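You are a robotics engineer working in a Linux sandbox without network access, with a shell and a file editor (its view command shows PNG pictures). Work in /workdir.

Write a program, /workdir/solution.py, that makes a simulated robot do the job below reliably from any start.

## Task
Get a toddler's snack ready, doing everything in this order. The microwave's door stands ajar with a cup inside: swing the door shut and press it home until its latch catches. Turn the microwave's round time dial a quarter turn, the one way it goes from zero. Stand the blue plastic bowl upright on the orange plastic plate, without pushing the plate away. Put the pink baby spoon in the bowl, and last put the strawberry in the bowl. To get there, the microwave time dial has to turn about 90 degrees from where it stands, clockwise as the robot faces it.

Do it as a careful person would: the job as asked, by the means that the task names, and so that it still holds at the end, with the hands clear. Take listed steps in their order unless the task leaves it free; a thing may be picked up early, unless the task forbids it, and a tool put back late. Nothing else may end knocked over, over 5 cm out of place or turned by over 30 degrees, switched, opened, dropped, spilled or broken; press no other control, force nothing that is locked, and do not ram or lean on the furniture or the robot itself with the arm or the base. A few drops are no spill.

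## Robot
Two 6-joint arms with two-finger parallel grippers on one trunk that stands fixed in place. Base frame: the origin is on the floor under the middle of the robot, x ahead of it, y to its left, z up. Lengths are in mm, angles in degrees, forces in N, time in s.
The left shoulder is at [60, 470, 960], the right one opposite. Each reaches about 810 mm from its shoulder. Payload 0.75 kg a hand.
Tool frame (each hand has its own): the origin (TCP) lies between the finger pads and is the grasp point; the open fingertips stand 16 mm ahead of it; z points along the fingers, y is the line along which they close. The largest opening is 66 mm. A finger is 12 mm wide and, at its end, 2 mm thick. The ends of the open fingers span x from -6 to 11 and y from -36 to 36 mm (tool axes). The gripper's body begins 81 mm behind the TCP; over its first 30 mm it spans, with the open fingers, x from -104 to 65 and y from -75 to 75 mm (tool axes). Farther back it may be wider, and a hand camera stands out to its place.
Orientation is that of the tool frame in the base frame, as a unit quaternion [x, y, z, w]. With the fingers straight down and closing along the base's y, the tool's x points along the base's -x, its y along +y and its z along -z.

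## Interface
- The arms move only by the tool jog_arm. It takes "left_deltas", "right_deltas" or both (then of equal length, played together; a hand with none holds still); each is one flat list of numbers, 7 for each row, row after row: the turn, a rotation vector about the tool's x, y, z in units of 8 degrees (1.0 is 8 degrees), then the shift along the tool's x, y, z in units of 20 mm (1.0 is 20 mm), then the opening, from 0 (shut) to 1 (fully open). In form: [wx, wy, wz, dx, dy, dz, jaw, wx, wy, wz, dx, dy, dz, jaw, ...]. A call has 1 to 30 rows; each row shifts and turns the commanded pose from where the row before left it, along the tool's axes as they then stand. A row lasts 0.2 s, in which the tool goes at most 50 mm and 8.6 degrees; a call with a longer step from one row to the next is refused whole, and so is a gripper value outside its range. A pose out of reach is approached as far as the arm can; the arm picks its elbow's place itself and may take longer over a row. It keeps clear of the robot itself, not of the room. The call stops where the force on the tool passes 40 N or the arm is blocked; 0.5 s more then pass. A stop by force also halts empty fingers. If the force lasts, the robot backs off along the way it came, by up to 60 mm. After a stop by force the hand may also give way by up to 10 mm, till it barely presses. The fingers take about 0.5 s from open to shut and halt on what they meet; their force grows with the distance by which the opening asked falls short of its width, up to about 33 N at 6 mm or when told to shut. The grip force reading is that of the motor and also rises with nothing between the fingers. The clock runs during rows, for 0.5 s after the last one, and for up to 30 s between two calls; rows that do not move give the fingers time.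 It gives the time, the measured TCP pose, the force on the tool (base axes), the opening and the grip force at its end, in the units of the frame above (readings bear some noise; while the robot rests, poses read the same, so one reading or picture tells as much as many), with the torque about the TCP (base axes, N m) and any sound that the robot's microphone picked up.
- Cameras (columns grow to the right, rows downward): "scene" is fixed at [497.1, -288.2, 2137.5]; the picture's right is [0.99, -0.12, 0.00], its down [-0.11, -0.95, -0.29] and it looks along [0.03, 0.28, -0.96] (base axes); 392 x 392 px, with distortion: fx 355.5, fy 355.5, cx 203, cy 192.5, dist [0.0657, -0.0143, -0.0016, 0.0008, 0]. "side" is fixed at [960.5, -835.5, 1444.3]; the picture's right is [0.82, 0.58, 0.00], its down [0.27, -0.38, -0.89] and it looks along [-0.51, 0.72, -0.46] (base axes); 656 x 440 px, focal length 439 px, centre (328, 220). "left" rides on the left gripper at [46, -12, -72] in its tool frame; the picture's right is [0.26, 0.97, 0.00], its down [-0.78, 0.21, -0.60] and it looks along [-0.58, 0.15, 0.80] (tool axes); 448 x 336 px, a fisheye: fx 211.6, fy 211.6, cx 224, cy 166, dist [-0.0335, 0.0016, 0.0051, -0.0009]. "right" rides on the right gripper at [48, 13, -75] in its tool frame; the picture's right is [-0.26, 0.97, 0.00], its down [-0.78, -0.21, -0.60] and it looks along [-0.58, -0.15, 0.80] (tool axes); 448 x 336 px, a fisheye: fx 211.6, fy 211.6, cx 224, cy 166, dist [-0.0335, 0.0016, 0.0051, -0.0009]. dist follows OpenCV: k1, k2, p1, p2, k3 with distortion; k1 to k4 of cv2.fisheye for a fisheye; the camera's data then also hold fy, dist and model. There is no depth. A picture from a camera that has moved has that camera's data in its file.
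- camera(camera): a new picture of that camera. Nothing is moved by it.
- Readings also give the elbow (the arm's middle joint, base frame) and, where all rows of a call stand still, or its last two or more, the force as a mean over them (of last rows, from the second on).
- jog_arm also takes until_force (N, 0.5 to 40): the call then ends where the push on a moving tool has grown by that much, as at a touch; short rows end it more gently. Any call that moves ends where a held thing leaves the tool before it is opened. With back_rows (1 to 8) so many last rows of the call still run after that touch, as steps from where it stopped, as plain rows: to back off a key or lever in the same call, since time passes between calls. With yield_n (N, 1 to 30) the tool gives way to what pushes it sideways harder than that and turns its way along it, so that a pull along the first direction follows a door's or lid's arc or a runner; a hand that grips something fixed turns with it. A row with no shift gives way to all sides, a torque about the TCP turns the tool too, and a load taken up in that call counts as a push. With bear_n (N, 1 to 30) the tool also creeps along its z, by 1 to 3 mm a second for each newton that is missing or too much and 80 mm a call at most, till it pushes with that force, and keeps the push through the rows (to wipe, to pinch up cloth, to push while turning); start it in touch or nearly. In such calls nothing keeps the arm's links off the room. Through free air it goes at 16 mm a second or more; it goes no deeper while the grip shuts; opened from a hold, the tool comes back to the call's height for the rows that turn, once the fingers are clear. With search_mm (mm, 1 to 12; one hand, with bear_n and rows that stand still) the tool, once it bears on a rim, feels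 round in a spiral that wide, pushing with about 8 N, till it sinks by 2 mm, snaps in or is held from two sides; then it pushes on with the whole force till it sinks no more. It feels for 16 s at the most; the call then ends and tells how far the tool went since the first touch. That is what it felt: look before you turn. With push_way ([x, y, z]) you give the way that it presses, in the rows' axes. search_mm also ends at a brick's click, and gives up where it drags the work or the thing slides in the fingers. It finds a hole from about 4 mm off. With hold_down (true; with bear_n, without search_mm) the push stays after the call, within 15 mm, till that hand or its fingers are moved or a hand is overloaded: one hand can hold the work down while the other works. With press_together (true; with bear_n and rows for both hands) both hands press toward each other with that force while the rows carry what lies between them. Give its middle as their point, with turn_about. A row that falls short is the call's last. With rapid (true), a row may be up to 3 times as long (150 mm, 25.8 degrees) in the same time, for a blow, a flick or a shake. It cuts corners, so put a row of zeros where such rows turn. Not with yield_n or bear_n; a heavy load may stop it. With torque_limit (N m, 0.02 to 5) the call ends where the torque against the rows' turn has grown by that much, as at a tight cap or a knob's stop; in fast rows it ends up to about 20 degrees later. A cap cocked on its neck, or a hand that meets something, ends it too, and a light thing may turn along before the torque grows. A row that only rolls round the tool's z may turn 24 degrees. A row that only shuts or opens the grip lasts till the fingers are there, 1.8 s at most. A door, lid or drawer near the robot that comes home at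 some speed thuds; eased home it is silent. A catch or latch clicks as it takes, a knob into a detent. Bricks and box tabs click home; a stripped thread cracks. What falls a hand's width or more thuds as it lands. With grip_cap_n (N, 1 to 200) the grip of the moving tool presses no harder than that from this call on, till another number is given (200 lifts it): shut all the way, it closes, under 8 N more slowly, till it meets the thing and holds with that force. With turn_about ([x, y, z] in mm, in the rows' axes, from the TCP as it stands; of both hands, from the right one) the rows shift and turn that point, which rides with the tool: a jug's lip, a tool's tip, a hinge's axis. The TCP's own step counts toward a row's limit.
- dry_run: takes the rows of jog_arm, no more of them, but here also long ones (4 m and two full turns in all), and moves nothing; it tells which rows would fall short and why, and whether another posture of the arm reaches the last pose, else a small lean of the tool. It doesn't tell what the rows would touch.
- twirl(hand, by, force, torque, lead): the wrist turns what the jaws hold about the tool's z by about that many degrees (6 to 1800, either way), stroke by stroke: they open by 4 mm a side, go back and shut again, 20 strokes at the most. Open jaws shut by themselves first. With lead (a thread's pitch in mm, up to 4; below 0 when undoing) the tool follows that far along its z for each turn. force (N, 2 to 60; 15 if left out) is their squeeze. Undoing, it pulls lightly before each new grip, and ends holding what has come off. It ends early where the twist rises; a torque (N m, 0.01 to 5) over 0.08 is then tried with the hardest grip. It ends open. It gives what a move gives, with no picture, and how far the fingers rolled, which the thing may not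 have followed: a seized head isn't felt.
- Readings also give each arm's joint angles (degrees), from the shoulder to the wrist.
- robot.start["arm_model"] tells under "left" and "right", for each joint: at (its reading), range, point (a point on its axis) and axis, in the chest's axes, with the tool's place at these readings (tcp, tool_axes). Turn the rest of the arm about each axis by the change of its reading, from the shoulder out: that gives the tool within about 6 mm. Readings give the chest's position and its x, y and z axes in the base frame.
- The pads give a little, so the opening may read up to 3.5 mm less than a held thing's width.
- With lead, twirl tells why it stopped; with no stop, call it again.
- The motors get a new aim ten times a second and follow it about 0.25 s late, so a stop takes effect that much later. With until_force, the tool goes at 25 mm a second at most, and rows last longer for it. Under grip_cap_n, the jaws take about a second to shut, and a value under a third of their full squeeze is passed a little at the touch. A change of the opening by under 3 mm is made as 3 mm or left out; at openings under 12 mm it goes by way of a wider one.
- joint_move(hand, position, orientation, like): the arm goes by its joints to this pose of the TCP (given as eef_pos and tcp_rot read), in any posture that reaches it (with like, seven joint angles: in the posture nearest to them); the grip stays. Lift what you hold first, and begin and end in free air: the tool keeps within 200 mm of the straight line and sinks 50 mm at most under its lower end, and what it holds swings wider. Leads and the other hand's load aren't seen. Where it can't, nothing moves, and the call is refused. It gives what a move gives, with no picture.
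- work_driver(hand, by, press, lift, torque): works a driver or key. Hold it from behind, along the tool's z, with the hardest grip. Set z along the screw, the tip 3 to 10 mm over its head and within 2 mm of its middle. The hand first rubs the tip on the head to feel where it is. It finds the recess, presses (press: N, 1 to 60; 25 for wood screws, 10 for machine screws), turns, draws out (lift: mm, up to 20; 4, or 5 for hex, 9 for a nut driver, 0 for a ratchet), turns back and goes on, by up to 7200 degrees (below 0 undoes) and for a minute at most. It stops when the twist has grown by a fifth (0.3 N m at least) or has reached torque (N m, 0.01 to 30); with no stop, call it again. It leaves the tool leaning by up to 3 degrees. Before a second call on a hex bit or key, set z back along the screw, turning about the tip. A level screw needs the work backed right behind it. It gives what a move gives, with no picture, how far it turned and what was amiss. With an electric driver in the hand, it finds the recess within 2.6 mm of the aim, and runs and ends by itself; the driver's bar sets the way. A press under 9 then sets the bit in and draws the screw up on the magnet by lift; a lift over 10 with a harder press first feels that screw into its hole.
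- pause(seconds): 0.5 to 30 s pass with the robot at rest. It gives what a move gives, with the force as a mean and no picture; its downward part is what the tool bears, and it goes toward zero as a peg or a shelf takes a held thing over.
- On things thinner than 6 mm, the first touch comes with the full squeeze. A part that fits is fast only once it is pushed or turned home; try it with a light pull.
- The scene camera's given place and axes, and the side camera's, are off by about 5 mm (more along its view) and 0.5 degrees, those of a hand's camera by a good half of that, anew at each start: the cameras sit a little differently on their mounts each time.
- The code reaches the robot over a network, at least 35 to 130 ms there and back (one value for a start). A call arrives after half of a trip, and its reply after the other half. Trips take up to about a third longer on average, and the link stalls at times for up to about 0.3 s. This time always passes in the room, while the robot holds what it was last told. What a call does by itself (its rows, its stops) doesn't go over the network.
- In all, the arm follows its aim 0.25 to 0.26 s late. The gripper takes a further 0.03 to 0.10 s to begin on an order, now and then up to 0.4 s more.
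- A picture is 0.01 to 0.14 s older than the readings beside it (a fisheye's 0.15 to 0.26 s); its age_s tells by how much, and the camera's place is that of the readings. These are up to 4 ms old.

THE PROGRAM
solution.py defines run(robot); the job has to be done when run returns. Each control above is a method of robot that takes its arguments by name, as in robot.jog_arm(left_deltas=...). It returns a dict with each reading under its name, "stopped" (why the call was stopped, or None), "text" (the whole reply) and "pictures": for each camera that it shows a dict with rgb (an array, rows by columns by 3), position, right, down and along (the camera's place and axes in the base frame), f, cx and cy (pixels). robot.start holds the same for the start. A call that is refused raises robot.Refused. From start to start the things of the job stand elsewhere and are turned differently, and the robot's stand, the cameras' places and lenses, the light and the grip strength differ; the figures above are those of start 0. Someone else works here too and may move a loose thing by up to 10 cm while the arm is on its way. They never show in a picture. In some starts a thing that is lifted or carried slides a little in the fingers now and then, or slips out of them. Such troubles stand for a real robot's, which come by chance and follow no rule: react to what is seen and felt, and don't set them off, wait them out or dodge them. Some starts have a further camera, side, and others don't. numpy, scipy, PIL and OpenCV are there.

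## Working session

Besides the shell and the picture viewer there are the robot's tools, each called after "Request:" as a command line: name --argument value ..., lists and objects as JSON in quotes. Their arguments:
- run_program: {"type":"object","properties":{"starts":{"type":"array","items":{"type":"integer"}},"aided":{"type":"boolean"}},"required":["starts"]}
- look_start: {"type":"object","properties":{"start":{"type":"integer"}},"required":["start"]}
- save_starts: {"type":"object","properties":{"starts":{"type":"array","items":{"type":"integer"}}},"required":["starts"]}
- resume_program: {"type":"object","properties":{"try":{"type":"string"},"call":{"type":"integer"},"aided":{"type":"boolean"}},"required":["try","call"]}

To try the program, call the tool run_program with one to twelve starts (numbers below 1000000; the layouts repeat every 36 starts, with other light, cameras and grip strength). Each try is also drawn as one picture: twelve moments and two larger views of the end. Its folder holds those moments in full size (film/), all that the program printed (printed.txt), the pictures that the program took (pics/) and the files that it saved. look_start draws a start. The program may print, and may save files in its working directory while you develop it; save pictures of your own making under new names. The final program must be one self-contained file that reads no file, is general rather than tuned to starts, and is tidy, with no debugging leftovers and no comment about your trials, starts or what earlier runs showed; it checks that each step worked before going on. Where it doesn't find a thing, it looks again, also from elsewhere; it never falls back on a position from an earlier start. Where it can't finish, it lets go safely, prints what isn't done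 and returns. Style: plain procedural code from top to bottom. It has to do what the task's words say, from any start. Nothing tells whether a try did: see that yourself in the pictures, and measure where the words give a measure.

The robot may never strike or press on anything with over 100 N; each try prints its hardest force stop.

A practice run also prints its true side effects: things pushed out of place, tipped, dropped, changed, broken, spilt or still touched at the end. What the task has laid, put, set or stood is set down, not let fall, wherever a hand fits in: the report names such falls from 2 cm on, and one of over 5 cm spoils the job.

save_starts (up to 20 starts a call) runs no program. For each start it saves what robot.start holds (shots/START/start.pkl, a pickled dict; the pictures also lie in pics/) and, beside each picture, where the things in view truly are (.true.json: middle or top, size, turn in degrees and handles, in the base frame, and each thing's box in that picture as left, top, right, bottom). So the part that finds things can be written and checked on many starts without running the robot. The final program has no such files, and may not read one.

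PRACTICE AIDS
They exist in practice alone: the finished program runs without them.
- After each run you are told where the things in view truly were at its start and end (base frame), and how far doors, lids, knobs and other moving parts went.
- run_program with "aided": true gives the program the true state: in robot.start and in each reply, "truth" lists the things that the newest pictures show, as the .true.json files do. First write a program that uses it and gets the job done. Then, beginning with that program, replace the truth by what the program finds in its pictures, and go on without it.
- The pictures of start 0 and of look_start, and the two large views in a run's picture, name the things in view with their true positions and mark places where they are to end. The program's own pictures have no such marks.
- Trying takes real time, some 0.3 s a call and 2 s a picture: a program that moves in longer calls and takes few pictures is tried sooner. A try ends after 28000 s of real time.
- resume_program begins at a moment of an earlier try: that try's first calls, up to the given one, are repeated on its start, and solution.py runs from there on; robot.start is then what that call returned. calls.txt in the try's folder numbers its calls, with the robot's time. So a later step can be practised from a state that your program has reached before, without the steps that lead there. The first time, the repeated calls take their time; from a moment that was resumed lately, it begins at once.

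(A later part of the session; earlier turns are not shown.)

```bash
cd /workdir; ls; wc -l src/*; cat build.sh; cat src/a_motion.py
```

```text
build.sh
clean.py
dev.py
e1.py
e2.py
e3.py
exp.py
good_014.py
lg.sh
mont.py
mot.py
obj.py
p1.py
pics
pp.pkl
runs
sheet.py
shots
solution.py
src
st.sh
start0
sub.py
t1.py
t10.py
t11.py
t12.py
t13.py
t14.py
t15.py
t16.py
t17.py
t18.py
t19.py
t2.py
t20.py
t21.py
t22.py
t23.py
t24.py
t25.py
t26.py
t27.py
t28.py
t3.py
t4.py
t5.py
t6.py
t7.py
t8.py
t9.py
tab.py
vis.py
vt.pkl
vt.py
vw.py
  236 src/a_motion.py
  319 src/b_vision.py
  116 src/c_microwave.py
  455 src/d_things.py
   17 src/y_drop.py
   63 src/z_dev.py
 1206 total
#!/bin/sh
cd /workdir/src; cat a_motion.py b_vision.py c_microwave.py d_things.py > ../clean.py
if [ "$1" = final ]; then cp ../clean.py ../solution.py; else cat ../clean.py z_dev.py $1 > ../solution.py; fi
"""Gets a toddler's snack ready: shuts the microwave, turns its dial, then sets out bowl, spoon and strawberry.

The arms' readings are only roughly true, so each target is measured with the camera of the hand that goes for it.
Lengths are in mm and angles in degrees.
"""
import re

import cv2
import numpy as np
from scipy.ndimage import gaussian_filter, map_coordinates
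from scipy.optimize import least_squares, minimize
from scipy.spatial.transform import Rotation

HANDS = ('left', 'right')
SHOULDER = {'left': np.array([60., 470, 960]), 'right': np.array([60., -470, 960])}
ARM, HAND = 606, 200                    # shoulder to wrist with a straight elbow; wrist to TCP
STRETCH = 586                           # beyond this the elbow's friction reads like a collision
TIP = np.array([4., 0, 16])             # the middle of the fingertips, in the tool frame
OPEN = 66
UP = np.array([0., 0, 1])
DOWN = np.diag([-1., 1, -1])

state = {}      # the robot, its last reading, and what is known of its hands
place = {}      # where each thing was last seen: the middle of its foot, and its axes


# ---------------------------------------------------------------- moving

def rot(x, y=None, z=None):
    return Rotation.from_rotvec(np.array(x if y is None else (x, y, z), float), degrees=True).as_matrix()


def rotvec(R):
    return Rotation.from_matrix(R).as_rotvec(degrees=True)


def unit(v):
    return v / (np.linalg.norm(v, axis=-1, keepdims=True) + 1e-9)


def heading(v):
    return np.degrees(np.arctan2(v[..., 1], v[..., 0]))


def leaning(tilt, toward):
    """Tool axes that lean from straight down toward a heading, with the camera on the low side."""
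    return rot(0, 0, toward) @ rot(0, 180 - tilt, 0)


def pose(hand):
    """The fingertips' place and the tool's axes, as read."""
    R = Rotation.from_quat(state['reading'][hand + '_tcp_rot']).as_matrix()
    return state['reading'][hand + '_eef_pos'] + R @ TIP, R


def width(hand):
    return state['reading'][hand + '_width']


def wrist(hand, p, R):
    return p - R @ (TIP + HAND * UP) - SHOULDER[hand]


def arm_angles(hand, p, R):
    """The upper arm's rise and the elbow's bend at a pose."""
    w = wrist(hand, p, R)
    length = np.linalg.norm(w, axis=-1)
    half = np.arccos(np.minimum(length / ARM, 1))
    return np.degrees([np.arcsin(w[..., 2] / length) + half, 2 * half])


def in_reach(hand, p, R):
    """The place p, drawn back toward the shoulder if the arm is too short for it."""
    w = wrist(hand, p, R)
    excess = np.hypot(*w[:2]) - np.sqrt(STRETCH ** 2 - w[2] ** 2)
    return p - max(excess, 0) * unit(w * [1, 1, 0])


def lean_and_spin(hand, p, R):
    """A pose as numbers that blend without winding the wrist up: place, lean from straight down, spin."""
    axis = np.cross(-UP, R[:, 2])
    lean = unit(axis) * np.degrees(np.arctan2(np.linalg.norm(axis), -R[2, 2]))
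    ahead = heading(wrist(hand, p, R))
    return np.r_[p, lean, ahead + (rotvec(rot(lean).T @ R @ DOWN)[2] - ahead + 180) % 360 - 180]


def blended(numbers):
    return numbers[:3], rot(numbers[3:6]) @ rot(0, 0, numbers[6]) @ DOWN


def lead(hand, p, R, angles):
    """A pose with shoulder and elbow turned further by these angles."""
    w = wrist(hand, p, R)
    axis = unit(np.cross(w, UP))
    elbow = SHOULDER[hand] + rot(axis * arm_angles(hand, p, R)[1] / 2) @ unit(w) * ARM / 2
    for joint, by in ((elbow, -angles[1]), (SHOULDER[hand], angles[0])):
        p, R = joint + rot(axis * by) @ (p - joint), rot(axis * by) @ R
    return p, R


def play(hand, p, R):
    """By how much the commands of shoulder and elbow exceed their readings: turning back, and turning on."""
    out = np.hypot(*wrist(hand, p, R)[:2])
    return np.array([[-1.05 + .0023 * out, -.55], [-.35 + .0054 * out, .2]]) + state['bias'][hand]


def reset_command(hand):
    """At the start and after a stop, the arm is told to stay where it is."""
    state['bias'][hand] = np.zeros(2)
    state['command'][hand] = lead(hand, *pose(hand), [.65, .35] @ play(hand, *pose(hand)))


def jog(hand, aims, **options):
    """Commands one place, axes and opening after the other, and tells whether the hand got through them."""
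    p, Q = state['command'][hand]
    tcp, rows = p - Q @ TIP, []
    for p, R, opening in aims:
        turn, shift = rotvec(Q.T @ R), p - R @ TIP - tcp
        parts = 1 + int(max(np.linalg.norm(turn) / 8.4, np.linalg.norm(shift) / 48))
        for _ in range(parts):
            rows.append([*turn / parts / 8, *Q.T @ shift / parts / 20, opening / OPEN])
            tcp, Q = tcp + shift / parts, Q @ rot(turn / parts)
    state['command'][hand] = tcp + Q @ TIP, Q
    for i in range(0, len(rows), 30):
        try:
            state['reading'] = state['robot'].jog_arm(**{hand + '_deltas': np.ravel(rows[i:i + 30]).tolist()}, **options)
        except state['robot'].Refused as why:
            state['reading'] = dict(state['reading'], stopped=str(why) or 'refused', text='')
        state['clicked'] |= 'click' in state['reading']['text']
        if state['reading']['stopped']:
            reset_command(hand)
            return False
    return True


def move(hand, p, R=None, jaw=None, step=35, turn=6):
    """Takes the fingertips straight to p. The command leads shoulder and elbow by what their friction takes."""
    here, command = pose(hand), state['command'][hand]
    R = here[1] if R is None else R
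    p = in_reach(hand, np.array(p, float), R)
    if jaw is not None:
        state['jaw'][hand] = jaw
    start = angles = arm_angles(hand, *here)
    lag = arm_angles(hand, *command) - start
    q, Q = lead(hand, *here, lag)
    offset, twist = command[0] - q, command[1] @ Q.T
    pressing = np.clip(lag - play(hand, *here), [[-3], [0]], [[0], [3]])

    a, b = lean_and_spin(hand, *here), lean_and_spin(hand, p, R)
    count = 1 + int(max(np.linalg.norm(p - here[0]) / step, (np.linalg.norm((b - a)[3:6]) + abs(b[6] - a[6])) / turn))
    aims, sense = [], np.zeros(2)
    for blend in np.linspace(a, b, count + 1)[1:]:
        q, Q = blended(blend)
        change = arm_angles(hand, q, Q) - angles
        turning = abs(change) > .08
        angles, sense = angles + turning * change, np.where(turning, np.sign(change), sense)
        back, on = play(hand, q, Q) + pressing
        lag = np.where(turning, np.where(sense > 0, on, back), lag)
        q, Q = lead(hand, q, Q, lag)
        aims.append((q + offset, twist @ Q, state['jaw'][hand]))
    if not jog(hand, aims + aims[-1:]):
        return False

    angles = arm_angles(hand, *pose(hand))
    back, on = play(hand, *pose(hand))
    unforeseen = arm_angles(hand, *state['command'][hand]) - angles - np.where(sense > 0, on, back)
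    state['bias'][hand] += unforeseen * (sense * (angles - start) > .15)
    return True


def reach(hand, p, R=None, jaw=None, step=35, within=1.5):
    """Moves, and then makes up for what the soft joints fell short by."""
    R = pose(hand)[1] if R is None else R
    for _ in range(4):
        if not move(hand, p, R, jaw, step):
            return False
        if np.linalg.norm(pose(hand)[0] - in_reach(hand, p, R)) < within:
            break
    return True


def withdraw(hand, p, R=None, step=10):
    """Moves away from what the tool pressed on. The push that is left may stop the first move."""
    return any(move(hand, p, R, step=step) for _ in range(3))


def creep(hand, p, R=None, step=6, feel=np.inf):
    """Keeps close to the straight line to p by going in short moves. It ends early where the tool stays behind,
    or where the push on it grows by more than feel."""
    p0, R0 = pose(hand)
    way, pushes = unit(p - p0), []
    for q in np.linspace(p0, p, 2 + int(np.linalg.norm(p - p0) / step))[1:]:
        if not move(hand, q, R0 if R is None else R, step=4) or (q - pose(hand)[0]) @ way > step + 2:
            return False
        pushes.append(-way @ state['reading'][hand + '_contact_force'])
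        if len(pushes) > 2 and pushes[-1] > max(pushes[:2]) + feel:
            return False
    return True


def touch_down(hand, depth):
    """Lowers the tool until it no longer follows, by that depth at the most, and then eases off."""
    p, R = pose(hand)
    held_up = 0
    for _ in range(depth):
        before = pose(hand)[0][2]
        if held_up == 2 or before < p[2] - depth:
            break
        if not move(hand, [p[0], p[1], before - 3], R):
            return
        held_up = held_up + 1 if pose(hand)[0][2] > before - 1.2 else 0
    p, R = state['command'][hand]
    jog(hand, [(p + 3 * held_up * UP, R, state['jaw'][hand])])


def set_jaw(hand, opening, rows=3, **options):
    openings = np.linspace(min(width(hand), OPEN), opening, rows + 1)[1:].clip(0)
    state['jaw'][hand] = opening
    return jog(hand, [(*state['command'][hand], o) for o in [*openings, opening, opening]], **options)


def travel(hand, p, R, jaw=None):
    """Takes an empty hand to a pose by way of free air, above everything on the counter."""
    here = pose(hand)[0]
    safe = state['counter'] + 130
    if here[2] < safe - 25:
        move(hand, [here[0], here[1], safe])
    if p[2] < safe - 25:
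        move(hand, [p[0], p[1], safe], R, jaw)
    return reach(hand, p, R, jaw, within=6)


def park(hand):
    p = SHOULDER[hand] + [215, 0, 185]
    if np.linalg.norm(pose(hand)[0] - p) > 60:
        travel(hand, p, DOWN, OPEN)
```

```bash
cd /workdir; cat src/b_vision.py
```

```text
# ---------------------------------------------------------------- cameras

def project(view, points):
    q = (points - view['at']) @ view['axes']
    k = view['dist']
    if view['fisheye']:
        r = np.hypot(q[..., 0], q[..., 1]) + 1e-9
        t = np.arctan2(r, q[..., 2])
        s = t * (1 + k[0] * t ** 2 + k[1] * t ** 4 + k[2] * t ** 6 + k[3] * t ** 8) / r
        x, y = q[..., 0] * s, q[..., 1] * s
    else:
        a, b = q[..., 0] / q[..., 2], q[..., 1] / q[..., 2]
        r = a * a + b * b
        s = 1 + k[0] * r + k[1] * r * r + k[4] * r ** 3
        x, y = a * s + 2 * k[2] * a * b + k[3] * (r + 2 * a * a), b * s + k[2] * (r + 2 * b * b) + 2 * k[3] * a * b
    return np.stack([x, y], -1) * view['K'].diagonal()[:2] + view['K'][:2, 2]


def rays(view, pixels):
    """The directions of pixels, in the camera's axes."""
    undo = cv2.fisheye.undistortPoints if view['fisheye'] else cv2.undistortPoints
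    xy = undo(np.array(pixels, float).reshape(-1, 1, 2), view['K'], view['dist']).reshape(-1, 2)
    return unit(np.c_[xy, np.ones(len(xy))])


def sample(view, points, image):
    return map_coordinates(image, np.moveaxis(project(view, points), -1, 0)[::-1], order=1, mode='nearest')


def turned(view, E):
    """The view as it is if the hand truly stands turned by E, about its fingertips, from its reading."""
    return dict(view, at=view['pivot'] + E @ (view['at'] - view['pivot']), axes=E @ view['axes'])


def as_view(picture):
    """A picture with its camera's data, and with the colour cast taken out."""
    rgb = picture['rgb'].astype(np.float32) + 1
    grey = rgb[(rgb.min(2) > .7 * rgb.max(2)) & (rgb.min(2) > 25) & (rgb.max(2) < 235)]
    at = np.array(picture['position'], float)
    view = {'rgb': rgb / np.median(grey / grey.mean(1)[:, None], axis=0), 'shade': np.log(rgb.mean(2) + 14),
            'at': at, 'pivot': at, 'axes': np.array([picture[k] for k in ('right', 'down', 'along')], float).T,
            'K': np.array([[picture['f'], 0, picture['cx']], [0, picture.get('fy', picture['f']), picture['cy']], [0, 0, 1.]]),
            'dist': np.array(picture.get('dist', np.zeros(5)), float), 'fisheye': picture.get('model') == 'fisheye'}
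    y, x = np.indices(rgb.shape[:2])
    view['hidden'] = np.uint8(view['fisheye'] & (np.hypot(x - picture['cx'], y - picture['cy']) > 1.03 * picture['f']))
    view['hidden'][[0, -1]] = view['hidden'][:, [0, -1]] = 1
    return view


def find_mount(hand, view):
    """The camera's true place and its axes in the tool frame, from where it sees the outline of the open fingers."""
    p, R = pose(hand)
    view = dict(view, at=R.T @ (view['at'] - p) + TIP, axes=R.T @ view['axes'])
    corners = np.array([[13.3, 47.3, -9], [9.5, 32.6, 16], [-1.1, 32.6, 16], [-15.1, 36.3, -24]])
    points, normals = [], []
    for side in (1, -1):
        for a, b in zip(corners[:-1], corners[1:]):
            points.append(np.linspace(a, b, 14)[1:-1] * [1, side, 1])
            normals.append(unit(np.gradient(project(view, points[-1]), axis=0))[:, ::-1] * [-side, side])
    points, normals = np.vstack(points), np.vstack(normals)
    grey = gaussian_filter(np.sqrt(view['rgb'].mean(2) + 5), 1)

    def darkness(shift):
        pixels = project(view, points - shift[..., None, :])
        a, b = [map_coordinates(grey, np.moveaxis(pixels + k * normals, -1, 0)[::-1], order=1) for k in (1, -1)]
        return (b - a).mean(-1)

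    shifts = np.mgrid[-13.5:14:1.5, -13.5:14:1.5, -15:15.1:1.5].reshape(3, -1).T
    simplex = shifts[darkness(shifts).argmin()] + np.eye(4, 3)
    best = minimize(darkness, simplex[3], method='Nelder-Mead', options={'initial_simplex': simplex, 'xatol': .05})
    return view['at'] + best.x, view['axes']


def snap(camera):
    """A new picture; that of a hand's camera has the fingers marked as hidden."""
    reply = state['robot'].camera(camera=camera)
    view = as_view(reply['pictures'][camera])
    if camera not in HANDS:
        view['at'] += state['shift']
    else:
        p, R = pose(camera)
        at, axes = state['mount'][camera]
        view.update(at=p + R @ (at - TIP), axes=R @ axes, pivot=p)
        finger = np.array([[18, 70, -45], [18, 33, -40], [9.5, 0, 16], [-1.1, 0, 16], [-29, 7, -64], [-29, 70, -64]])
        outline = np.linspace(finger[:-1], finger[1:], 8, axis=1).reshape(-1, 3) + [0, width(camera) / 2, 0]
        for side in (1, -1):
            pixels = project(view, p + (outline * [1, side, 1] - TIP) @ R.T)
            cv2.fillPoly(view['hidden'], [pixels.round().astype(np.int32)], 1)
    return view


# ---------------------------------------------------------------- seeing the microwave

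# The microwave's front, from the foot of its dial: x into it, y to the left, z up.
KEYS = np.array([[0, y, z] for z in (87, 57) for y in (30, 0, -30)] + [[0, 25.5, -63], [0, -25.5, -63]])
KEY_RADII = [8.3] * 6 + [10] * 2
DISPLAY = np.array([2., 0, 131])
HINGE = np.array([4., 431, 0])
DIAL_HEIGHT, COUNTER_DEPTH = 118, 240      # how far the counter's top and its front edge lie from the dial


def key_maps(view, dial, size):
    """For each key, how much the picture looks like its ring at shifts of up to size mm from where it belongs."""
    y, z = np.meshgrid(np.arange(70., -71, -1), np.arange(125., -101, -1))
    pixels = project(view, np.stack([0 * y, y, z], -1) + dial).astype(np.float32)
    panel = cv2.remap(view['shade'].astype(np.float32), pixels[..., 0], pixels[..., 1], cv2.INTER_CUBIC,
                      borderMode=cv2.BORDER_REPLICATE)
    match = {}
    for radius in set(KEY_RADII):
        off = np.hypot(*np.mgrid[-15:16, -15:16]) - radius
        ring = np.exp(-off ** 2 / 2) - .5 * np.exp(-(off - 2.3) ** 2 / 2) - .5 * np.exp(-(off + 2.3) ** 2 / 2)
        match[radius] = cv2.filter2D(panel, -1, ring - ring.mean())
    return np.array([cv2.getRectSubPix(match[r], (2 * size + 1,) * 2, (70 - k[1], 125 - k[2])) for r, k in zip(KEY_RADII, KEYS)])


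def best_shift(m):
    i, j = np.array(np.unravel_index(m[1:-1, 1:-1].argmax(), np.array(m.shape) - 2)) + 1
    y, z = [np.clip(.5 * (a - c) / min(a - 2 * b + c, -1e-6), -1, 1) for a, b, c in (m[i, j - 1:j + 2], m[i - 1:i + 2, j])]
    return np.array([0, len(m) // 2 - j - y, len(m) // 2 - i - z])


def find_panel(view):
    """The dial's foot and the hand's error of turn, from the lit display and the keys under it; or None."""
    red, green, blue = cv2.split(cv2.GaussianBlur(view['rgb'], (3, 3), .6))
    cyan = (np.minimum(green, blue) - red) * (green > .65 * blue) * (blue > .85 * green)
    lit = (cyan > 14) & (cyan > .1 * green) & (cyan > .4 * cv2.dilate(cyan, np.ones((15, 15))))
    boxes = cv2.connectedComponentsWithStats(cv2.morphologyEx(lit.astype(np.uint8), cv2.MORPH_CLOSE, np.ones((7, 7))))[2][1:]
    best, x = 0, None
    for box in sorted(boxes, key=lambda b: -cyan[b[1]:b[1] + b[3], b[0]:b[0] + b[2]].max() * min(b[4], 100))[:3]:
        ray = view['axes'] @ rays(view, box[:2] + (box[2:4] - 1) / 2)[0]
        if box[4] < 25 or ray[0] < .4:
            continue
        for distance in 110 * 1.03 ** np.arange(62):
            display = view['at'] + ray * distance / ray[0]
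            ends = project(view, display + np.array([[0, 33, 0], [0, -33, 0]]))
            if not .55 < box[2] / np.linalg.norm(ends[0] - ends[1]) < 1.6:
                continue
            for roll in (-6, -3, 0, 3, 6):
                dial = view['pivot'] + rot(roll, 0, 0) @ (display - view['pivot']) - DISPLAY
                maps = key_maps(turned(view, rot(roll, 0, 0)), dial, 8).transpose(1, 2, 0)
                match = np.sqrt(np.clip(cv2.dilate(maps, np.ones((3, 3))), 0, 15)).mean(2)
                if match.max() > best:
                    best, x = match.max(), np.r_[dial + best_shift(match), roll, 0, 0]
    if x is None:
        return None
    for size in (6, 4, 3):
        guess = turned(view, rot(x[3:]))
        maps = key_maps(guess, x[:3], size)
        strength = maps.max((1, 2))
        rims = x[:3] + KEYS[:, None] + [[0, 9, 0], [0, -9, 0], [0, 0, 9], [0, 0, -9]]
        good = (strength > .4 * np.sort(strength)[-4]) & ~sample(guess, rims, view['hidden']).any(1)
        if good.sum() < 4:
            return None
        seen = project(guess, x[:3] + KEYS + [best_shift(m) for m in maps])[good]
        fitted = least_squares(lambda x: np.r_[(project(turned(view, rot(x[3:])), x[:3] + KEYS[good]) - seen).ravel() / .3,
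                                               x[3:] / 3], x, loss='soft_l1')
        x = fitted.x
    agree = np.hypot(*fitted.fun[:-3].reshape(-1, 2).T) < 2.7
    return (x[:3], rot(x[3:])) if agree.sum() >= 6 and KEYS[good][agree][:, 2].min() < 0 else None


def door_angle(view, dial):
    """How far the door stands open, from where its bright handle is seen; or None."""
    z = np.arange(-70., 25, 3)
    handle = np.c_[-44.5 * (1 - ((z - 34) / 150) ** 2), 0 * z - 346, z]
    angles, match = np.arange(-2, 8, .1), []
    for angle in angles:
        middle = dial + HINGE + handle @ rot(0, 0, -angle).T
        across = unit(np.cross(middle - view['at'], UP))
        at = {k: sample(view, middle + k * across, view['shade']) for k in (-14, -12, -7, 0, 7, 12, 14)}
        edges = np.minimum(at[7] - at[12], .5) + np.minimum(at[-7] - at[-12], .5)
        match.append(np.mean(edges + .5 * (at[0] - np.maximum(at[14], at[-14]))))
    return angles[np.argmax(match)] if max(match) > .45 else None


def dial_angle(view, dial):
    """How far the dial is turned, from the white pointer on its bar."""
    along, across = np.meshgrid(np.linspace(9, 15, 5), [0, -1, 1, -3.5, 3.5])
    pointer = np.stack([0 * along - 21, across, along], -1)
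    angles = np.arange(-20, 250)
    at = np.array([sample(view, dial + pointer @ rot(a, 0, 0).T, view['shade']).mean(1) for a in angles]).T
    return angles[np.argmax(at[0] - np.maximum(at[3], at[4]) + .5 * (at[1] + at[2] - at[3] - at[4]))]


# ---------------------------------------------------------------- seeing the things

def rings(*levels, x=0, squash=1):
    a = np.radians(np.arange(0, 360, 7.5))
    return np.vstack([np.c_[x + r * np.cos(a), squash * r * np.sin(a), z + 0 * a] for r, z in levels])


# The convex parts of each thing, from the middle of its foot; the spoon's head points along x.
SHAPE = {'plate': [rings((90, 21.5), (90, 17), (55, 0))],
         'bowl': [rings((60, 45.5), (57.5, 36), (49.5, 17), (26, 0))],
         'spoon': [rings((22.3, 8), (14, 0), x=47.7, squash=.63),
                   np.array([[x, side * y, z] for x, y in ((-70, 6.5), (-26, 6.3), (26, 4.4)) for side in (1, -1) for z in (0, 3.2)])],
         'strawberry': [rings((11.7, 0), (15, 3.7), (14, 14), (9.2, 24), (2.6, 31.5))]}
# Hue, how far glare draws it back as the saturation falls, its tolerance, and the least saturation.
COLOUR = {'plate': (31, 5, 9, .09), 'bowl': (217, -5, 20, .25), 'spoon': (338, 2.5, 20, .13), 'strawberry': (3, 0, 11, .45)}
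COVERED_BY = {'plate': ('bowl', 'spoon'), 'bowl': ('spoon', 'strawberry'), 'spoon': ('strawberry',), 'strawberry': ()}


def coloured(view, name):
    """The pixels that have a thing's colour. A thin pink line round the bowl is just its blue blurred with the plate's orange."""
    hue, saturation, value = cv2.split(cv2.cvtColor(cv2.GaussianBlur(view['rgb'], (3, 3), .6), cv2.COLOR_RGB2HSV))
    middle, drift, tolerance, least = COLOUR[name]
    off = (hue + drift / (saturation + .01) - middle + 180) % 360 - 180
    own = saturation * ((abs(off) < tolerance) & (saturation * value > 14))
    mask = ((own > least) & (own > .5 * cv2.dilate(own, np.ones((5, 5))))).astype(np.uint8)
    if name == 'spoon' and view['fisheye']:
        by_bowl = cv2.dilate(coloured(view, 'bowl'), np.ones((9, 9)))
        mask = np.where(by_bowl, cv2.morphologyEx(mask, cv2.MORPH_OPEN, np.ones((3, 3))), mask)
    return mask


def beyond(corners, directions):
    """By how many radians each of these directions lies outside the convex outline of those of the corners."""
    w = unit(corners.mean(0))
    u = unit(np.cross(w, [0, 1, 0]))
    flat = corners @ np.c_[u, np.cross(w, u)] / np.maximum(corners @ w, .05)[:, None]
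    hull = corners[cv2.convexHull(1000 * flat.astype(np.float32), returnPoints=False)[:, 0]]
    return (directions @ unit(np.cross(np.roll(hull, -1, 0), hull)).T).max(1)


def outside(view, parts, c, Q, directions):
    """By how many pixels these rays pass outside the outline of convex parts that stand at c with the axes Q."""
    return view['K'][0, 0] * np.min([beyond(unit((part @ Q.T + c - view['at']) @ view['axes']), directions) for part in parts], axis=0)


def fit_outline(view, name, edge, c, Q, loose, about):
    """Shifts a thing, turns it about a point and tilts the camera, within about loose, till its outline lies on the edge's rays."""
    def moved(x):
        return about + rot(0, 0, x[3]) @ (c - about) + x[:3], rot(0, 0, x[3]) @ Q

    def gap(x):
        return outside(turned(view, rot(x[4], x[5], 0)), SHAPE[name], *moved(x), edge) + .4

    x = np.zeros(6)
    for scale in (20, 12, 8, 5, 3, 2, 1.5, 1, 1, 1):
        e = gap(x)
        J = np.array([gap(x + .05 * k) - e for k in np.eye(6)]).T / .05
        weight = min(1, 20 / len(e)) * max(scale / 2, 1) ** 2 / (scale ** 2 + e * e)
        doubt = np.linalg.inv(J.T * weight @ J + np.diag(loose ** -2.))
        step = doubt @ (J.T @ (weight * e) + x / loose ** 2)
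        x -= step / max(1, abs(step).max() / 15)
    return *moved(x), rot(x[4], x[5], 0), np.sqrt(doubt[0, 0] + doubt[1, 1])


def overlap(view, name, c, Q, mask, blob, hidden):
    """The share that a thing's outline and the pixels of its colour have in common; glare counts for little."""
    pixels = project(view, np.vstack(SHAPE[name]) @ Q.T + c)
    low, high = np.clip([pixels.min(0) - 2, pixels.max(0) + 3], 0, mask.shape[::-1]).astype(int)
    step = 1 + max(high - low) // 120
    grid = np.mgrid[low[0]:high[0]:step, low[1]:high[1]:step].reshape(2, -1).T
    grid = grid[hidden[grid[:, 1], grid[:, 0]] == 0]
    if len(grid) < 12:
        return 0
    x, y = grid[outside(view, SHAPE[name], c, Q, rays(view, grid)) < 0].T
    glare = (view['rgb'][y, x].mean(1) > 215) > mask[y, x]
    return mask[y, x].sum() / max(len(x) - .75 * glare.sum() + (blob > hidden).sum() / step ** 2 - blob[y, x].sum(), 1)


def blobs(view, name):
    """The pixels of a thing's colour, those where it can't be seen, and its larger patches, each with its edge's rays."""
    near = np.ones((9, 9) if view['fisheye'] else (3, 3))
    covered = np.zeros_like(view['hidden'])
    for other in COVERED_BY[name]:
        covered |= cv2.morphologyEx(coloured(view, other), cv2.MORPH_OPEN, np.ones((3, 3) if view['fisheye'] else (2, 2)))
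    hidden = view['hidden'] | covered
    smooth = np.log(cv2.GaussianBlur(view['rgb'], (5, 5), 1) + 25)
    sharp = cv2.morphologyEx(smooth, cv2.MORPH_GRADIENT, np.ones((3, 3))).max(2) > .15
    mask = cv2.morphologyEx(coloured(view, name) & ~view['hidden'], cv2.MORPH_CLOSE, near[:5, :5])
    labels = cv2.connectedComponents(cv2.dilate(mask | covered * (name == 'bowl'), near[:7, :7]))[1] * mask
    sizes = np.bincount(labels.ravel())[1:]
    patches = []
    for label in np.argsort(-sizes)[:min(6, (sizes > 20).sum())] + 1:
        blob = (labels == label).astype(np.uint8)
        pixels = np.vstack(cv2.findContours(blob, cv2.RETR_EXTERNAL, cv2.CHAIN_APPROX_NONE)[0])[:, 0]
        edge = rays(view, pixels)
        real = (sharp > cv2.dilate(hidden, near))[pixels[:, 1], pixels[:, 0]]
        convex = real & (beyond(edge, edge) * view['K'][0, 0] > -2 - np.sqrt(blob.sum()) / 30)
        for kept in (real, convex) if name != 'spoon' and convex.sum() < .95 * real.sum() else (real,):
            if kept.sum() >= 10:
                patches.append((blob, edge[kept][::1 + kept.sum() // 250]))
    return mask, hidden, patches


def locate(view, name, level, expected=None, held=False):
    """A thing's place and axes and the hand's error of turn, or None. It stands at about that level, unless it is held."""
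    mask, hidden, patches = blobs(view, name)
    size = np.ptp(np.vstack(SHAPE[name]), axis=0)
    spin = 45 if name == 'spoon' else .01
    loose = np.array([200, 200, 8, spin, 3, 3] if view['fisheye'] else [200, 200, 2, spin, .01, .01])
    gripped = np.array([3, 3, 3, spin / 3, 5, 5])
    pieces = [patch for patch in patches if expected is not None and outside(view, SHAPE[name], *expected, patch[1]).min() < 8]
    if name == 'spoon' and len(pieces) > 1:
        patches.append((sum(blob for blob, edge in pieces), np.vstack([edge for blob, edge in pieces])))
    best, found = .5, None
    for blob, edge in patches:
        directions = rays(view, np.argwhere(blob)[::1 + int(blob.sum()) // 500, ::-1]) @ view['axes'].T
        ground = view['at'] + directions * (level + .6 * size[2] - view['at'][2]) / np.minimum(directions[:, 2:], -.02)
        middle = np.median(ground, axis=0)
        way = np.linalg.svd(ground - middle, full_matrices=False)[2][0]
        low, high = np.percentile((ground - middle) @ way, [1, 99])
        guesses = []
        if expected is not None and outside(view, SHAPE[name], *expected, directions @ view['axes']).min() < 0:
            guesses.append((*expected, gripped if held else np.minimum(loose, [15, 15, 8, 15, 3, 3]), .03))
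        near = min(np.linalg.norm(middle - s) for s in SHOULDER.values()) < 950
        if near and not held and .4 < (high - low) / size[0] < 6:
            middle = (middle + way * (low + high) / 2 * (name == 'spoon')) * [1, 1, 0] + level * UP
            guesses += [(middle, rot(0, 0, heading(way) + turn), loose, 0) for turn in ((0, 180) if name == 'spoon' else (0,))]
        for c, Q, freedom, bonus in guesses:
            c, Q, E, doubt = fit_outline(view, name, edge, c, Q, freedom, view['pivot'] if held else c)
            score = overlap(turned(view, E), name, c, Q, mask, blob, hidden) + bonus
            if score > best and doubt < 20 and (held or abs(c[2] - level) < 30 and np.linalg.norm(rotvec(E)) < 11):
                best, found = score, (c, Q, E)
    return found
```

```bash
cd /workdir; cat src/c_microwave.py; sed -n 1,230p src/d_things.py
```

```text
# ---------------------------------------------------------------- the microwave

def find_microwave():
    """Looks along the counter for the microwave's panel, then measures it from nearer."""
    for y, z in ((150, 1135), (300, 1135), (0, 1135), (80, 1090), (220, 1180), (-80, 1100)):
        move('left', [365, y, z], leaning(72, 0))
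        found = find_panel(snap('left'))
        if found:
            reach('left', found[0] + [-280, 10, 70], leaning(72, 0), within=8)
            state['dial'] = (find_panel(snap('left')) or found)[0]
            state['counter'] = state['dial'][2] - DIAL_HEIGHT
            return True
    return False


def dial_axes():
    """Tool axes that face the dial as squarely as the arm's reach allows."""
    for toward in range(0, -26, -2):
        R = leaning(80, toward)
        if np.linalg.norm(wrist('left', state['dial'] - [13, 0, 0], R)) < 562:
            break
    return R


def view_panel():
    """Measures the panel from close by. Gives that picture and the hand's error of turn, or None."""
    R = dial_axes()
    for offset in ([0, 0, -12], [-25, 0, -20], [-10, 15, 0], [-50, -15, -10]):
        reach('left', state['dial'] - 95 * R[:, 2] + offset, R, within=3)
        if width('left') < OPEN - 3:
            set_jaw('left', OPEN, rows=1)
        view = snap('left')
        found = find_panel(view)
        if found and np.linalg.norm(found[0] - state['dial']) < 40:
            state['dial'] = found[0]
            return turned(view, found[1]), found[1]
    return None


def on_door(angle):
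    """The pose of shut fingertips on the door's face, near its handle, with the door open by that angle.

    Where the shut door is far from the shoulder, they press lower and more slanted, so that the elbow stays bent."""
    hinge = state['dial'] + HINGE
    for ease in np.linspace(0, 1, 11):
        if np.linalg.norm(wrist('left', hinge + [-4, -290, 75 - 60 * ease], leaning(64, -16 * ease))) < 550:
            break
    ease *= np.clip((40 - angle) / 30, 0, 1)
    return hinge + rot(0, 0, -angle) @ [-4, -290, 75 - 60 * ease], leaning(64, -np.clip(.6 * angle, 16 * ease, 30))


def press_door(longest):
    """Pushes on the door till it clicks or the force stops the hand; then adds short pushes that grow up to that length."""
    state['clicked'] = False
    home, R = on_door(0)
    for _ in range(25):
        x = pose('left')[0][0]
        if state['clicked'] or x > home[0] + 15 or not move('left', [x + 3, home[1], home[2]], R, step=1.6):
            break
    stalled, (p, R) = pose('left')[0], state['command']['left']
    for length in np.arange(3, longest, 1.3):
        if state['clicked'] or pose('left')[0][0] > stalled[0] + 7:
            break
        jog('left', [(p + [length, 0, 0], R, 0)] * 2)
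        force = re.search(r'at (\d+) N', state['reading']['stopped'] or '')
        if force and int(force[1]) > 68:
            break


def shut_door():
    """Swings the door to and presses it home, more firmly if the latch hasn't caught."""
    move('left', state['dial'] + [-290, 180, 85], leaning(64, -20), 0)
    angles = (48, 36, 24, 14, 8)
    for longest in (0, 13, 16, 19):
        move('left', *on_door(angles[0]), 0)
        for angle in angles[1:]:
            move('left', *on_door(angle), step=8)
        move('left', *on_door(4.5), step=4)
        press_door(longest)
        withdraw('left', on_door(0)[0] - [50, 0, 0], on_door(0)[1])
        move('left', state['dial'] + [-130, 100, 60], leaning(70, -5))
        seen = view_panel()
        angle = seen and door_angle(seen[0], state['dial'])
        shut = state['clicked'] if angle is None else angle < (2 if state['clicked'] else 1.3)
        if shut:
            return True
        move('left', state['dial'] + [-130, 100, 60], leaning(70, -5), 0)
        angles = (14, 8)
    return False


def turn_dial():
    """Pinches the dial's bar and turns it clockwise till its pointer is seen a quarter turn from zero."""
    for attempt in range(5):
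        seen = view_panel()
        if not seen:
            return False
        angle = dial_angle(seen[0], state['dial'])
        if abs(angle - 90) < 7 or attempt == 4:
            return abs(angle - 90) < 15
        square = seen[1].T @ dial_axes()
        R = square @ rot(0, 0, angle)
        bar = state['dial'] - [13.5, 0, 0]
        reach('left', bar - 40 * R[:, 2], R, 26)
        reach('left', bar - 18 * R[:, 2], R, step=8, within=1)
        if not creep('left', bar, R, step=3, feel=6):
            bar += R[:, 2] * ((pose('left')[0] - bar) @ R[:, 2] - 2.5)
            move('left', bar, R)
        set_jaw('left', 0, grip_cap_n=12)
        if 5 < width('left') < 22:
            move('left', bar, square @ rot(0, 0, 90), turn=4)
        set_jaw('left', 30)
        creep('left', bar - 25 * R[:, 2], step=4)
        withdraw('left', bar - 60 * R[:, 2], step=25)


# ---------------------------------------------------------------- planning a pick and a place

GOAL = {'bowl': 'plate', 'spoon': 'bowl', 'strawberry': 'bowl'}
JAW = {'bowl': 30, 'spoon': 32, 'strawberry': 52}           # the opening to come at a thing with
RELEASE = {'bowl': 26, 'spoon': 24, 'strawberry': 39}       # the opening to let go of it with
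GRIP = {'bowl': 200, 'spoon': 200, 'strawberry': 3.5}
HELD_WIDTH = {'bowl': (.8, 14), 'spoon': (3, 24), 'strawberry': (18, 38)}
FLOOR = {'plate': 7, 'bowl': 5}                             # the height of the inside bottom
TURNS = np.arange(0, 360, 15)
SPARE = 6                                                   # reach kept in hand where a hold isn't measured yet
DEAD_END = 1000                                             # the cost of a spot from which there is no way on
# The heights of the round things' tops at distances from their middles, with some room round their sides.
PROFILE = {'plate': ([50, 84, 96, 98], [7, 22, 22, -99]), 'bowl': ([21, 43, 52, 66, 68], [5, 19, 46, 46, -99]),
           'strawberry': ([22, 24], [33, -99])}


def columns(rows):
    return [np.array(column, float) for column in zip(*rows)]


def holds(name):
    """The ways to hold a thing: their costs, and the fingertips' place and the tool's axes in the thing's frame."""
    ways = []
    if name == 'bowl':
        for slant in (0, 15, 30, 42):
            for side in (1, -1):
                G = leaning(21 - slant / 7, 0) @ rot(0, 0, 90 * side) @ rot(0, -slant, 0)
                ways.append((slant / 30, [-51.5, -10 * side * np.tan(np.radians(slant)), 27], G))
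    if name == 'spoon':
        for along in (-50, -20, 8):
            for toward in (0, 180):
                for tilt in (0, 15, 30, 40, 48):
                    ways.append(((tilt / 40) ** 2 + (8 - along) / 150, [along, 0, 5.3 * np.sin(np.radians(tilt))], leaning(tilt, toward)))
    if name == 'strawberry':
        for tilt in (15, 25, 35, 45, 52):
            ways.append((abs(tilt - 30) / 30, [6 * np.sin(np.radians(tilt)), 0, 5 + tilt / 14], leaning(tilt, 0)))
    return columns(ways)


def leeway(name):
    """Turns of the tool from a hold, with their costs, that the thing follows as the fingers shut on it."""
    if name == 'bowl':
        return [((tilt / 13) ** 2, rot(0, -tilt, 0)) for tilt in (0, 7, 14, 21)]
    if name == 'spoon':
        return [((skew / 9) ** 2, rot(0, 0, skew)) for skew in (0, 12, -12, 24, -24, 36, -36)]
    return [(0, np.eye(3))]


def stances(name):
    """The ways a thing may meet a level top, each with its cost, shift and axes. The bowl may touch with its foot's edge first."""
    ways = []
    for tilt in (0, 7, 14, 21) if name == 'bowl' else (0,):
        Q = rot(0, -tilt, 0)
        ways += [((tilt / 9) ** 2, rot(0, 0, turn) @ (26 * Q[:, 0] - [26, 0, 0]), rot(0, 0, turn) @ Q) for turn in TURNS]
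    return ways


def goal_poses(name):
    """The poses in which a thing may be let go on its goal: cost, place and axes."""
    poses = []
    for cost, shift, T in stances(name):
        if name == 'bowl':
            poses += [(cost + (off / 9) ** 2, shift - off * unit(T[:, 0] * [1, 1, 0]), T) for off in (0, 7, 14)]
        if name == 'spoon':
            for slope in (24, 18, 12, 6):
                Q = T @ rot(0, slope, 0)
                over_rim = 70 - (101 - slope / 2) / np.cos(np.radians(slope))
                poses.append((((24 - slope) / 12) ** 2, T @ [-59, 0, 45] - Q @ [over_rim, 0, 0], Q))
        if name == 'strawberry':
            for tilt in (-12, 0, 12):
                Q = T @ rot(0, -tilt, 0)
                poses += [(abs(tilt) / 12 + (z / 10) ** 2, T @ [x, y, z], Q)
                          for x in (-16, -8, 0, 8, 16) for y in (-12, 0, 12) for z in range(6, 31, 4)]
    cost, c, Q = columns(poses)
    c += place[GOAL[name]][0] + FLOOR[GOAL[name]] * UP
    if name == 'strawberry':
        cost += np.maximum(surface(c, 'strawberry') - c[:, 2], 0)
    return cost, c, Q


def counter_poses(name):
    """Poses in which a thing may be set down on the way, on the strip of counter before the microwave's front."""
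    edge = state['dial'][0] - COUNTER_DEPTH
    spots = np.array([(edge + x, y, state['counter']) for x in (45, 60, 80, 110)
                      for y in (*range(-400, -160, 40), *range(-160, 140, 10))])
    cost, shift, Q = columns(stances(name))
    outline = np.vstack(SHAPE[name])[::5]
    outline = np.vstack([outline, outline + 8 * unit(outline * [1, 1, 0]), [[0, 0, 0]]])
    there = spots[:, None, None] + outline @ Q[:len(TURNS)].transpose(0, 2, 1)
    blocked = (surface(there, name) > there[..., 2] + 3).any(2) | (there[..., 0].mean(2) < edge + 38)
    by_edge = (np.maximum(edge + 20 - there[..., 0].min(2), 0) / 30) ** 2
    cost = cost + np.tile(np.where(blocked, np.inf, by_edge), len(cost) // len(TURNS))
    return cost.ravel(), (spots[:, None] + shift).reshape(-1, 3), np.tile(Q, (len(spots), 1, 1))


def surface(points, without):
    """The height of what lies under points: counter, microwave, and all things but one."""
    by_microwave = (points[..., 0] > state['dial'][0] - 45) & (points[..., 1] > state['dial'][1] - 65)
    top = state['counter'] + 400 * by_microwave
    for name, (c, Q) in place.items():
        offset = points - c
        if name == 'spoon' != without:
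            x, y = np.moveaxis(offset @ rot(0, 0, heading(Q[:, 0]))[:, :2], -1, 0)
            over = (abs(x) < 74) & (abs(y) < np.where(x > 26, 17, 10))
            top = np.maximum(top, over * (c[2] + x * Q[2, 0] + np.where(x > 26, 7, 4)))
        elif name != without:
            top = np.maximum(top, c[2] + np.interp(np.hypot(offset[..., 0], offset[..., 1]), *PROFILE[name]))
    return top


def gripper(opening):
    """Points on the fingers and on the body, from the fingertips, in the tool's axes."""
    edges = [[(9.5, 1, 16), (13, 14, -9), (18, 37, -45)], [(-1, 1, 16), (-15, 4, -24), (-29, 30, -64)], [(9.5, 1, 16), (13, 2, -9), (18, 2, -45)]]
    finger = np.vstack([np.linspace(a, b, 4, endpoint=False) for e in edges for a, b in zip(e, e[1:])] + [(18, 37, -45)]) + [0, opening / 2, 0]
    body = [(x, y, -81) for x, y in ((65, 0), (65, 25), (45, 50), (25, 75), (-40, 75), (-104, 40))]
    half = np.vstack([finger, body])
    return np.vstack([half, half * [1, -1, 1]]) - TIP


def alike(R, axes, degrees):
    return (R * axes).sum((-2, -1)) > 1 + 2 * np.cos(np.radians(degrees))


def pose_cost(hand, name, p, R, opening, spare):
    """How ill these tool poses suit the arm: its reach, its joints' ranges, room for the gripper, and what it has tried."""
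    w = wrist(hand, p, R)
    length = np.linalg.norm(w, axis=1)
    rise, bend = arm_angles(hand, p, R)
    ahead, slope = unit(w * [1, 1, 0]), np.radians(rise - bend)[:, None]
    forearm, left = np.cos(slope) * ahead + np.sin(slope) * UP, np.cross(UP, ahead)
    along, beside, under = [np.einsum('ni,nij->jn', axis, R) for axis in (forearm, left, np.cross(left, forearm))]
    roll, pitch, spin = np.degrees([np.arctan2(beside[2], under[2]), np.arccos(along[2].clip(-1, 1)), np.arctan2(along[1], -along[0])])
    cost = (np.maximum(length - 535, 0) / 18) ** 2 + (np.maximum(length + spare - 574, 0) / 2) ** 2 + (roll / 60) ** 2 + (spin / 160) ** 4
    cost += sum(2 * alike(R, axes, 20) * (np.linalg.norm(p - q, axis=1) < 60) for by, q, axes in state['tried'] if by == hand)
    possible = (rise > 13) & (pitch > 10) & (pitch < 118) & (abs(roll) < 140) & (abs(spin) < 165)
    points = gripper(opening)
    there = p[possible, None] + points @ R[possible].transpose(0, 2, 1)
    lacking = np.full(len(p), np.inf)
    lacking[possible] = (surface(there, name) - there[..., 2] - .08 * points[:, 2]).max(1, initial=0)
    return np.where(lacking > 9, np.inf, cost + (np.maximum(lacking - 2, 0) / 2) ** 2)


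def hold_costs(hand, name, hold, poses, opening, spare=SPARE, turn=np.eye(3)):
    """For each hold and each pose of the thing: the cost, the fingertips' place and the tool's axes."""
    own, c, Q = poses
    p = c + np.einsum('nij,hj->hni', Q, hold[0])
    R = Q @ turn @ hold[1][:, None]
    possible = np.isfinite(own) & (np.linalg.norm(wrist(hand, p, R), axis=2) < STRETCH + 12)
    cost = np.full(possible.shape, np.inf)
    cost[possible] = pose_cost(hand, name, p[possible], R[possible], opening, spare)
    return own + cost, p, R


def end_poses(name):
    """The poses in which a carry may end, and how many of them are on the goal.

    Those on the counter come last, each with the cost of the best way on from there in one or two more carries."""
    (effort, *hold), goal, (own, c, Q) = holds(name), goal_poses(name), counter_poses(name)
    direct = np.array([hold_costs(hand, name, hold, goal, RELEASE[name])[0].min(1) for hand in HANDS])
    there = np.array([hold_costs(hand, name, hold, (own, c, Q), JAW[name])[0] for hand in HANDS])
    rest, ways = direct, len(stances(name))
    for _ in range(2):
        onward = 5 + (there + (effort + rest)[..., None]).min((0, 1))
        if name != 'spoon':
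            onward = np.repeat(onward.reshape(-1, ways).min(1), ways)
        rest = np.minimum(direct, (there + onward).min(2))
    return [np.concatenate(pair) for pair in zip(goal, (own + np.minimum(onward, DEAD_END), c, Q))], len(goal[0])


def plan_pick(name):
    """The best hand, hold and tool pose to take a thing with, or None."""
    c, Q = place[name]
    Q = np.array([Q] if name == 'spoon' else [rot(0, 0, turn) for turn in TURNS])
    (effort, *hold), ends = holds(name), end_poses(name)[0]
    best, plan = DEAD_END, None
    for hand in HANDS:
        rest = effort + hold_costs(hand, name, hold, ends, RELEASE[name])[0].min(1)
        for extra, turn in leeway(name):
            cost, p, R = hold_costs(hand, name, hold, (extra, c, Q), JAW[name], 0, turn)
            cost += rest[:, None] - 1.5 * alike(R, pose(hand)[1], 10)
            h, n = np.unravel_index(cost.argmin(), cost.shape)
            if cost[h, n] < best:
                best, plan = cost[h, n], (hand, (hold[0][h], hold[1][h]), (p[h, n], R[h, n]))
    return plan


def plan_put(hand, name, hold, before=None):
    """The best tool pose to let go of a held thing in, the thing's pose then, and whether that is its goal; or None.

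    It keeps to the plan before, unless another is clearly better."""
    ends, goals = end_poses(name)
    cost, p, R = [column[0] for column in hold_costs(hand, name, (hold[0][None], hold[1][None]), ends, RELEASE[name], 0)]
    on_goal = np.arange(len(cost)) < goals
    if before:
        cost += 10 * (on_goal != before[2]) - 1.5 * alike(R, before[0][1], 10)
    n = cost.argmin()
    return ((p[n], R[n]), (ends[1][n], ends[2][n]), on_goal[n]) if np.isfinite(cost[n]) else before


def agreement(before, after):
    """How well two tool poses agree, from 0 to 3."""
    gap = np.linalg.norm(after[0] - before[0]) + np.linalg.norm(rotvec(after[1] @ before[1].T))
    return sum(gap < limit for limit in (55, 28, 13))


# ---------------------------------------------------------------- finding the things

def off_centre():
    return np.hypot(*(place['bowl'][0] - place['plate'][0])[:2])


def level_of(name):
    on_plate = name == 'bowl' and 'bowl' in place and 'plate' in place and off_centre() < 60
    return state['counter'] + FLOOR['plate'] * on_plate


def note(name, c, Q):
    """Notes a thing's place; a spoon that lies in the bowl goes with it."""
    if name == 'bowl' and 'spoon' in place and place['spoon'][1][2, 0] < -.3:
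        place['spoon'] = place['spoon'][0] + c - place['bowl'][0], place['spoon'][1]
    place[name] = c, Q


def measure(view, name):
    """Notes where a picture shows a thing, and tells whether it does.

    Where a hand sees it only a little off, the error lies in the arm's readings, so all places are shifted alike."""
    expected = (np.r_[place[name][0][:2], level_of(name)], place[name][1]) if name in place else None
```

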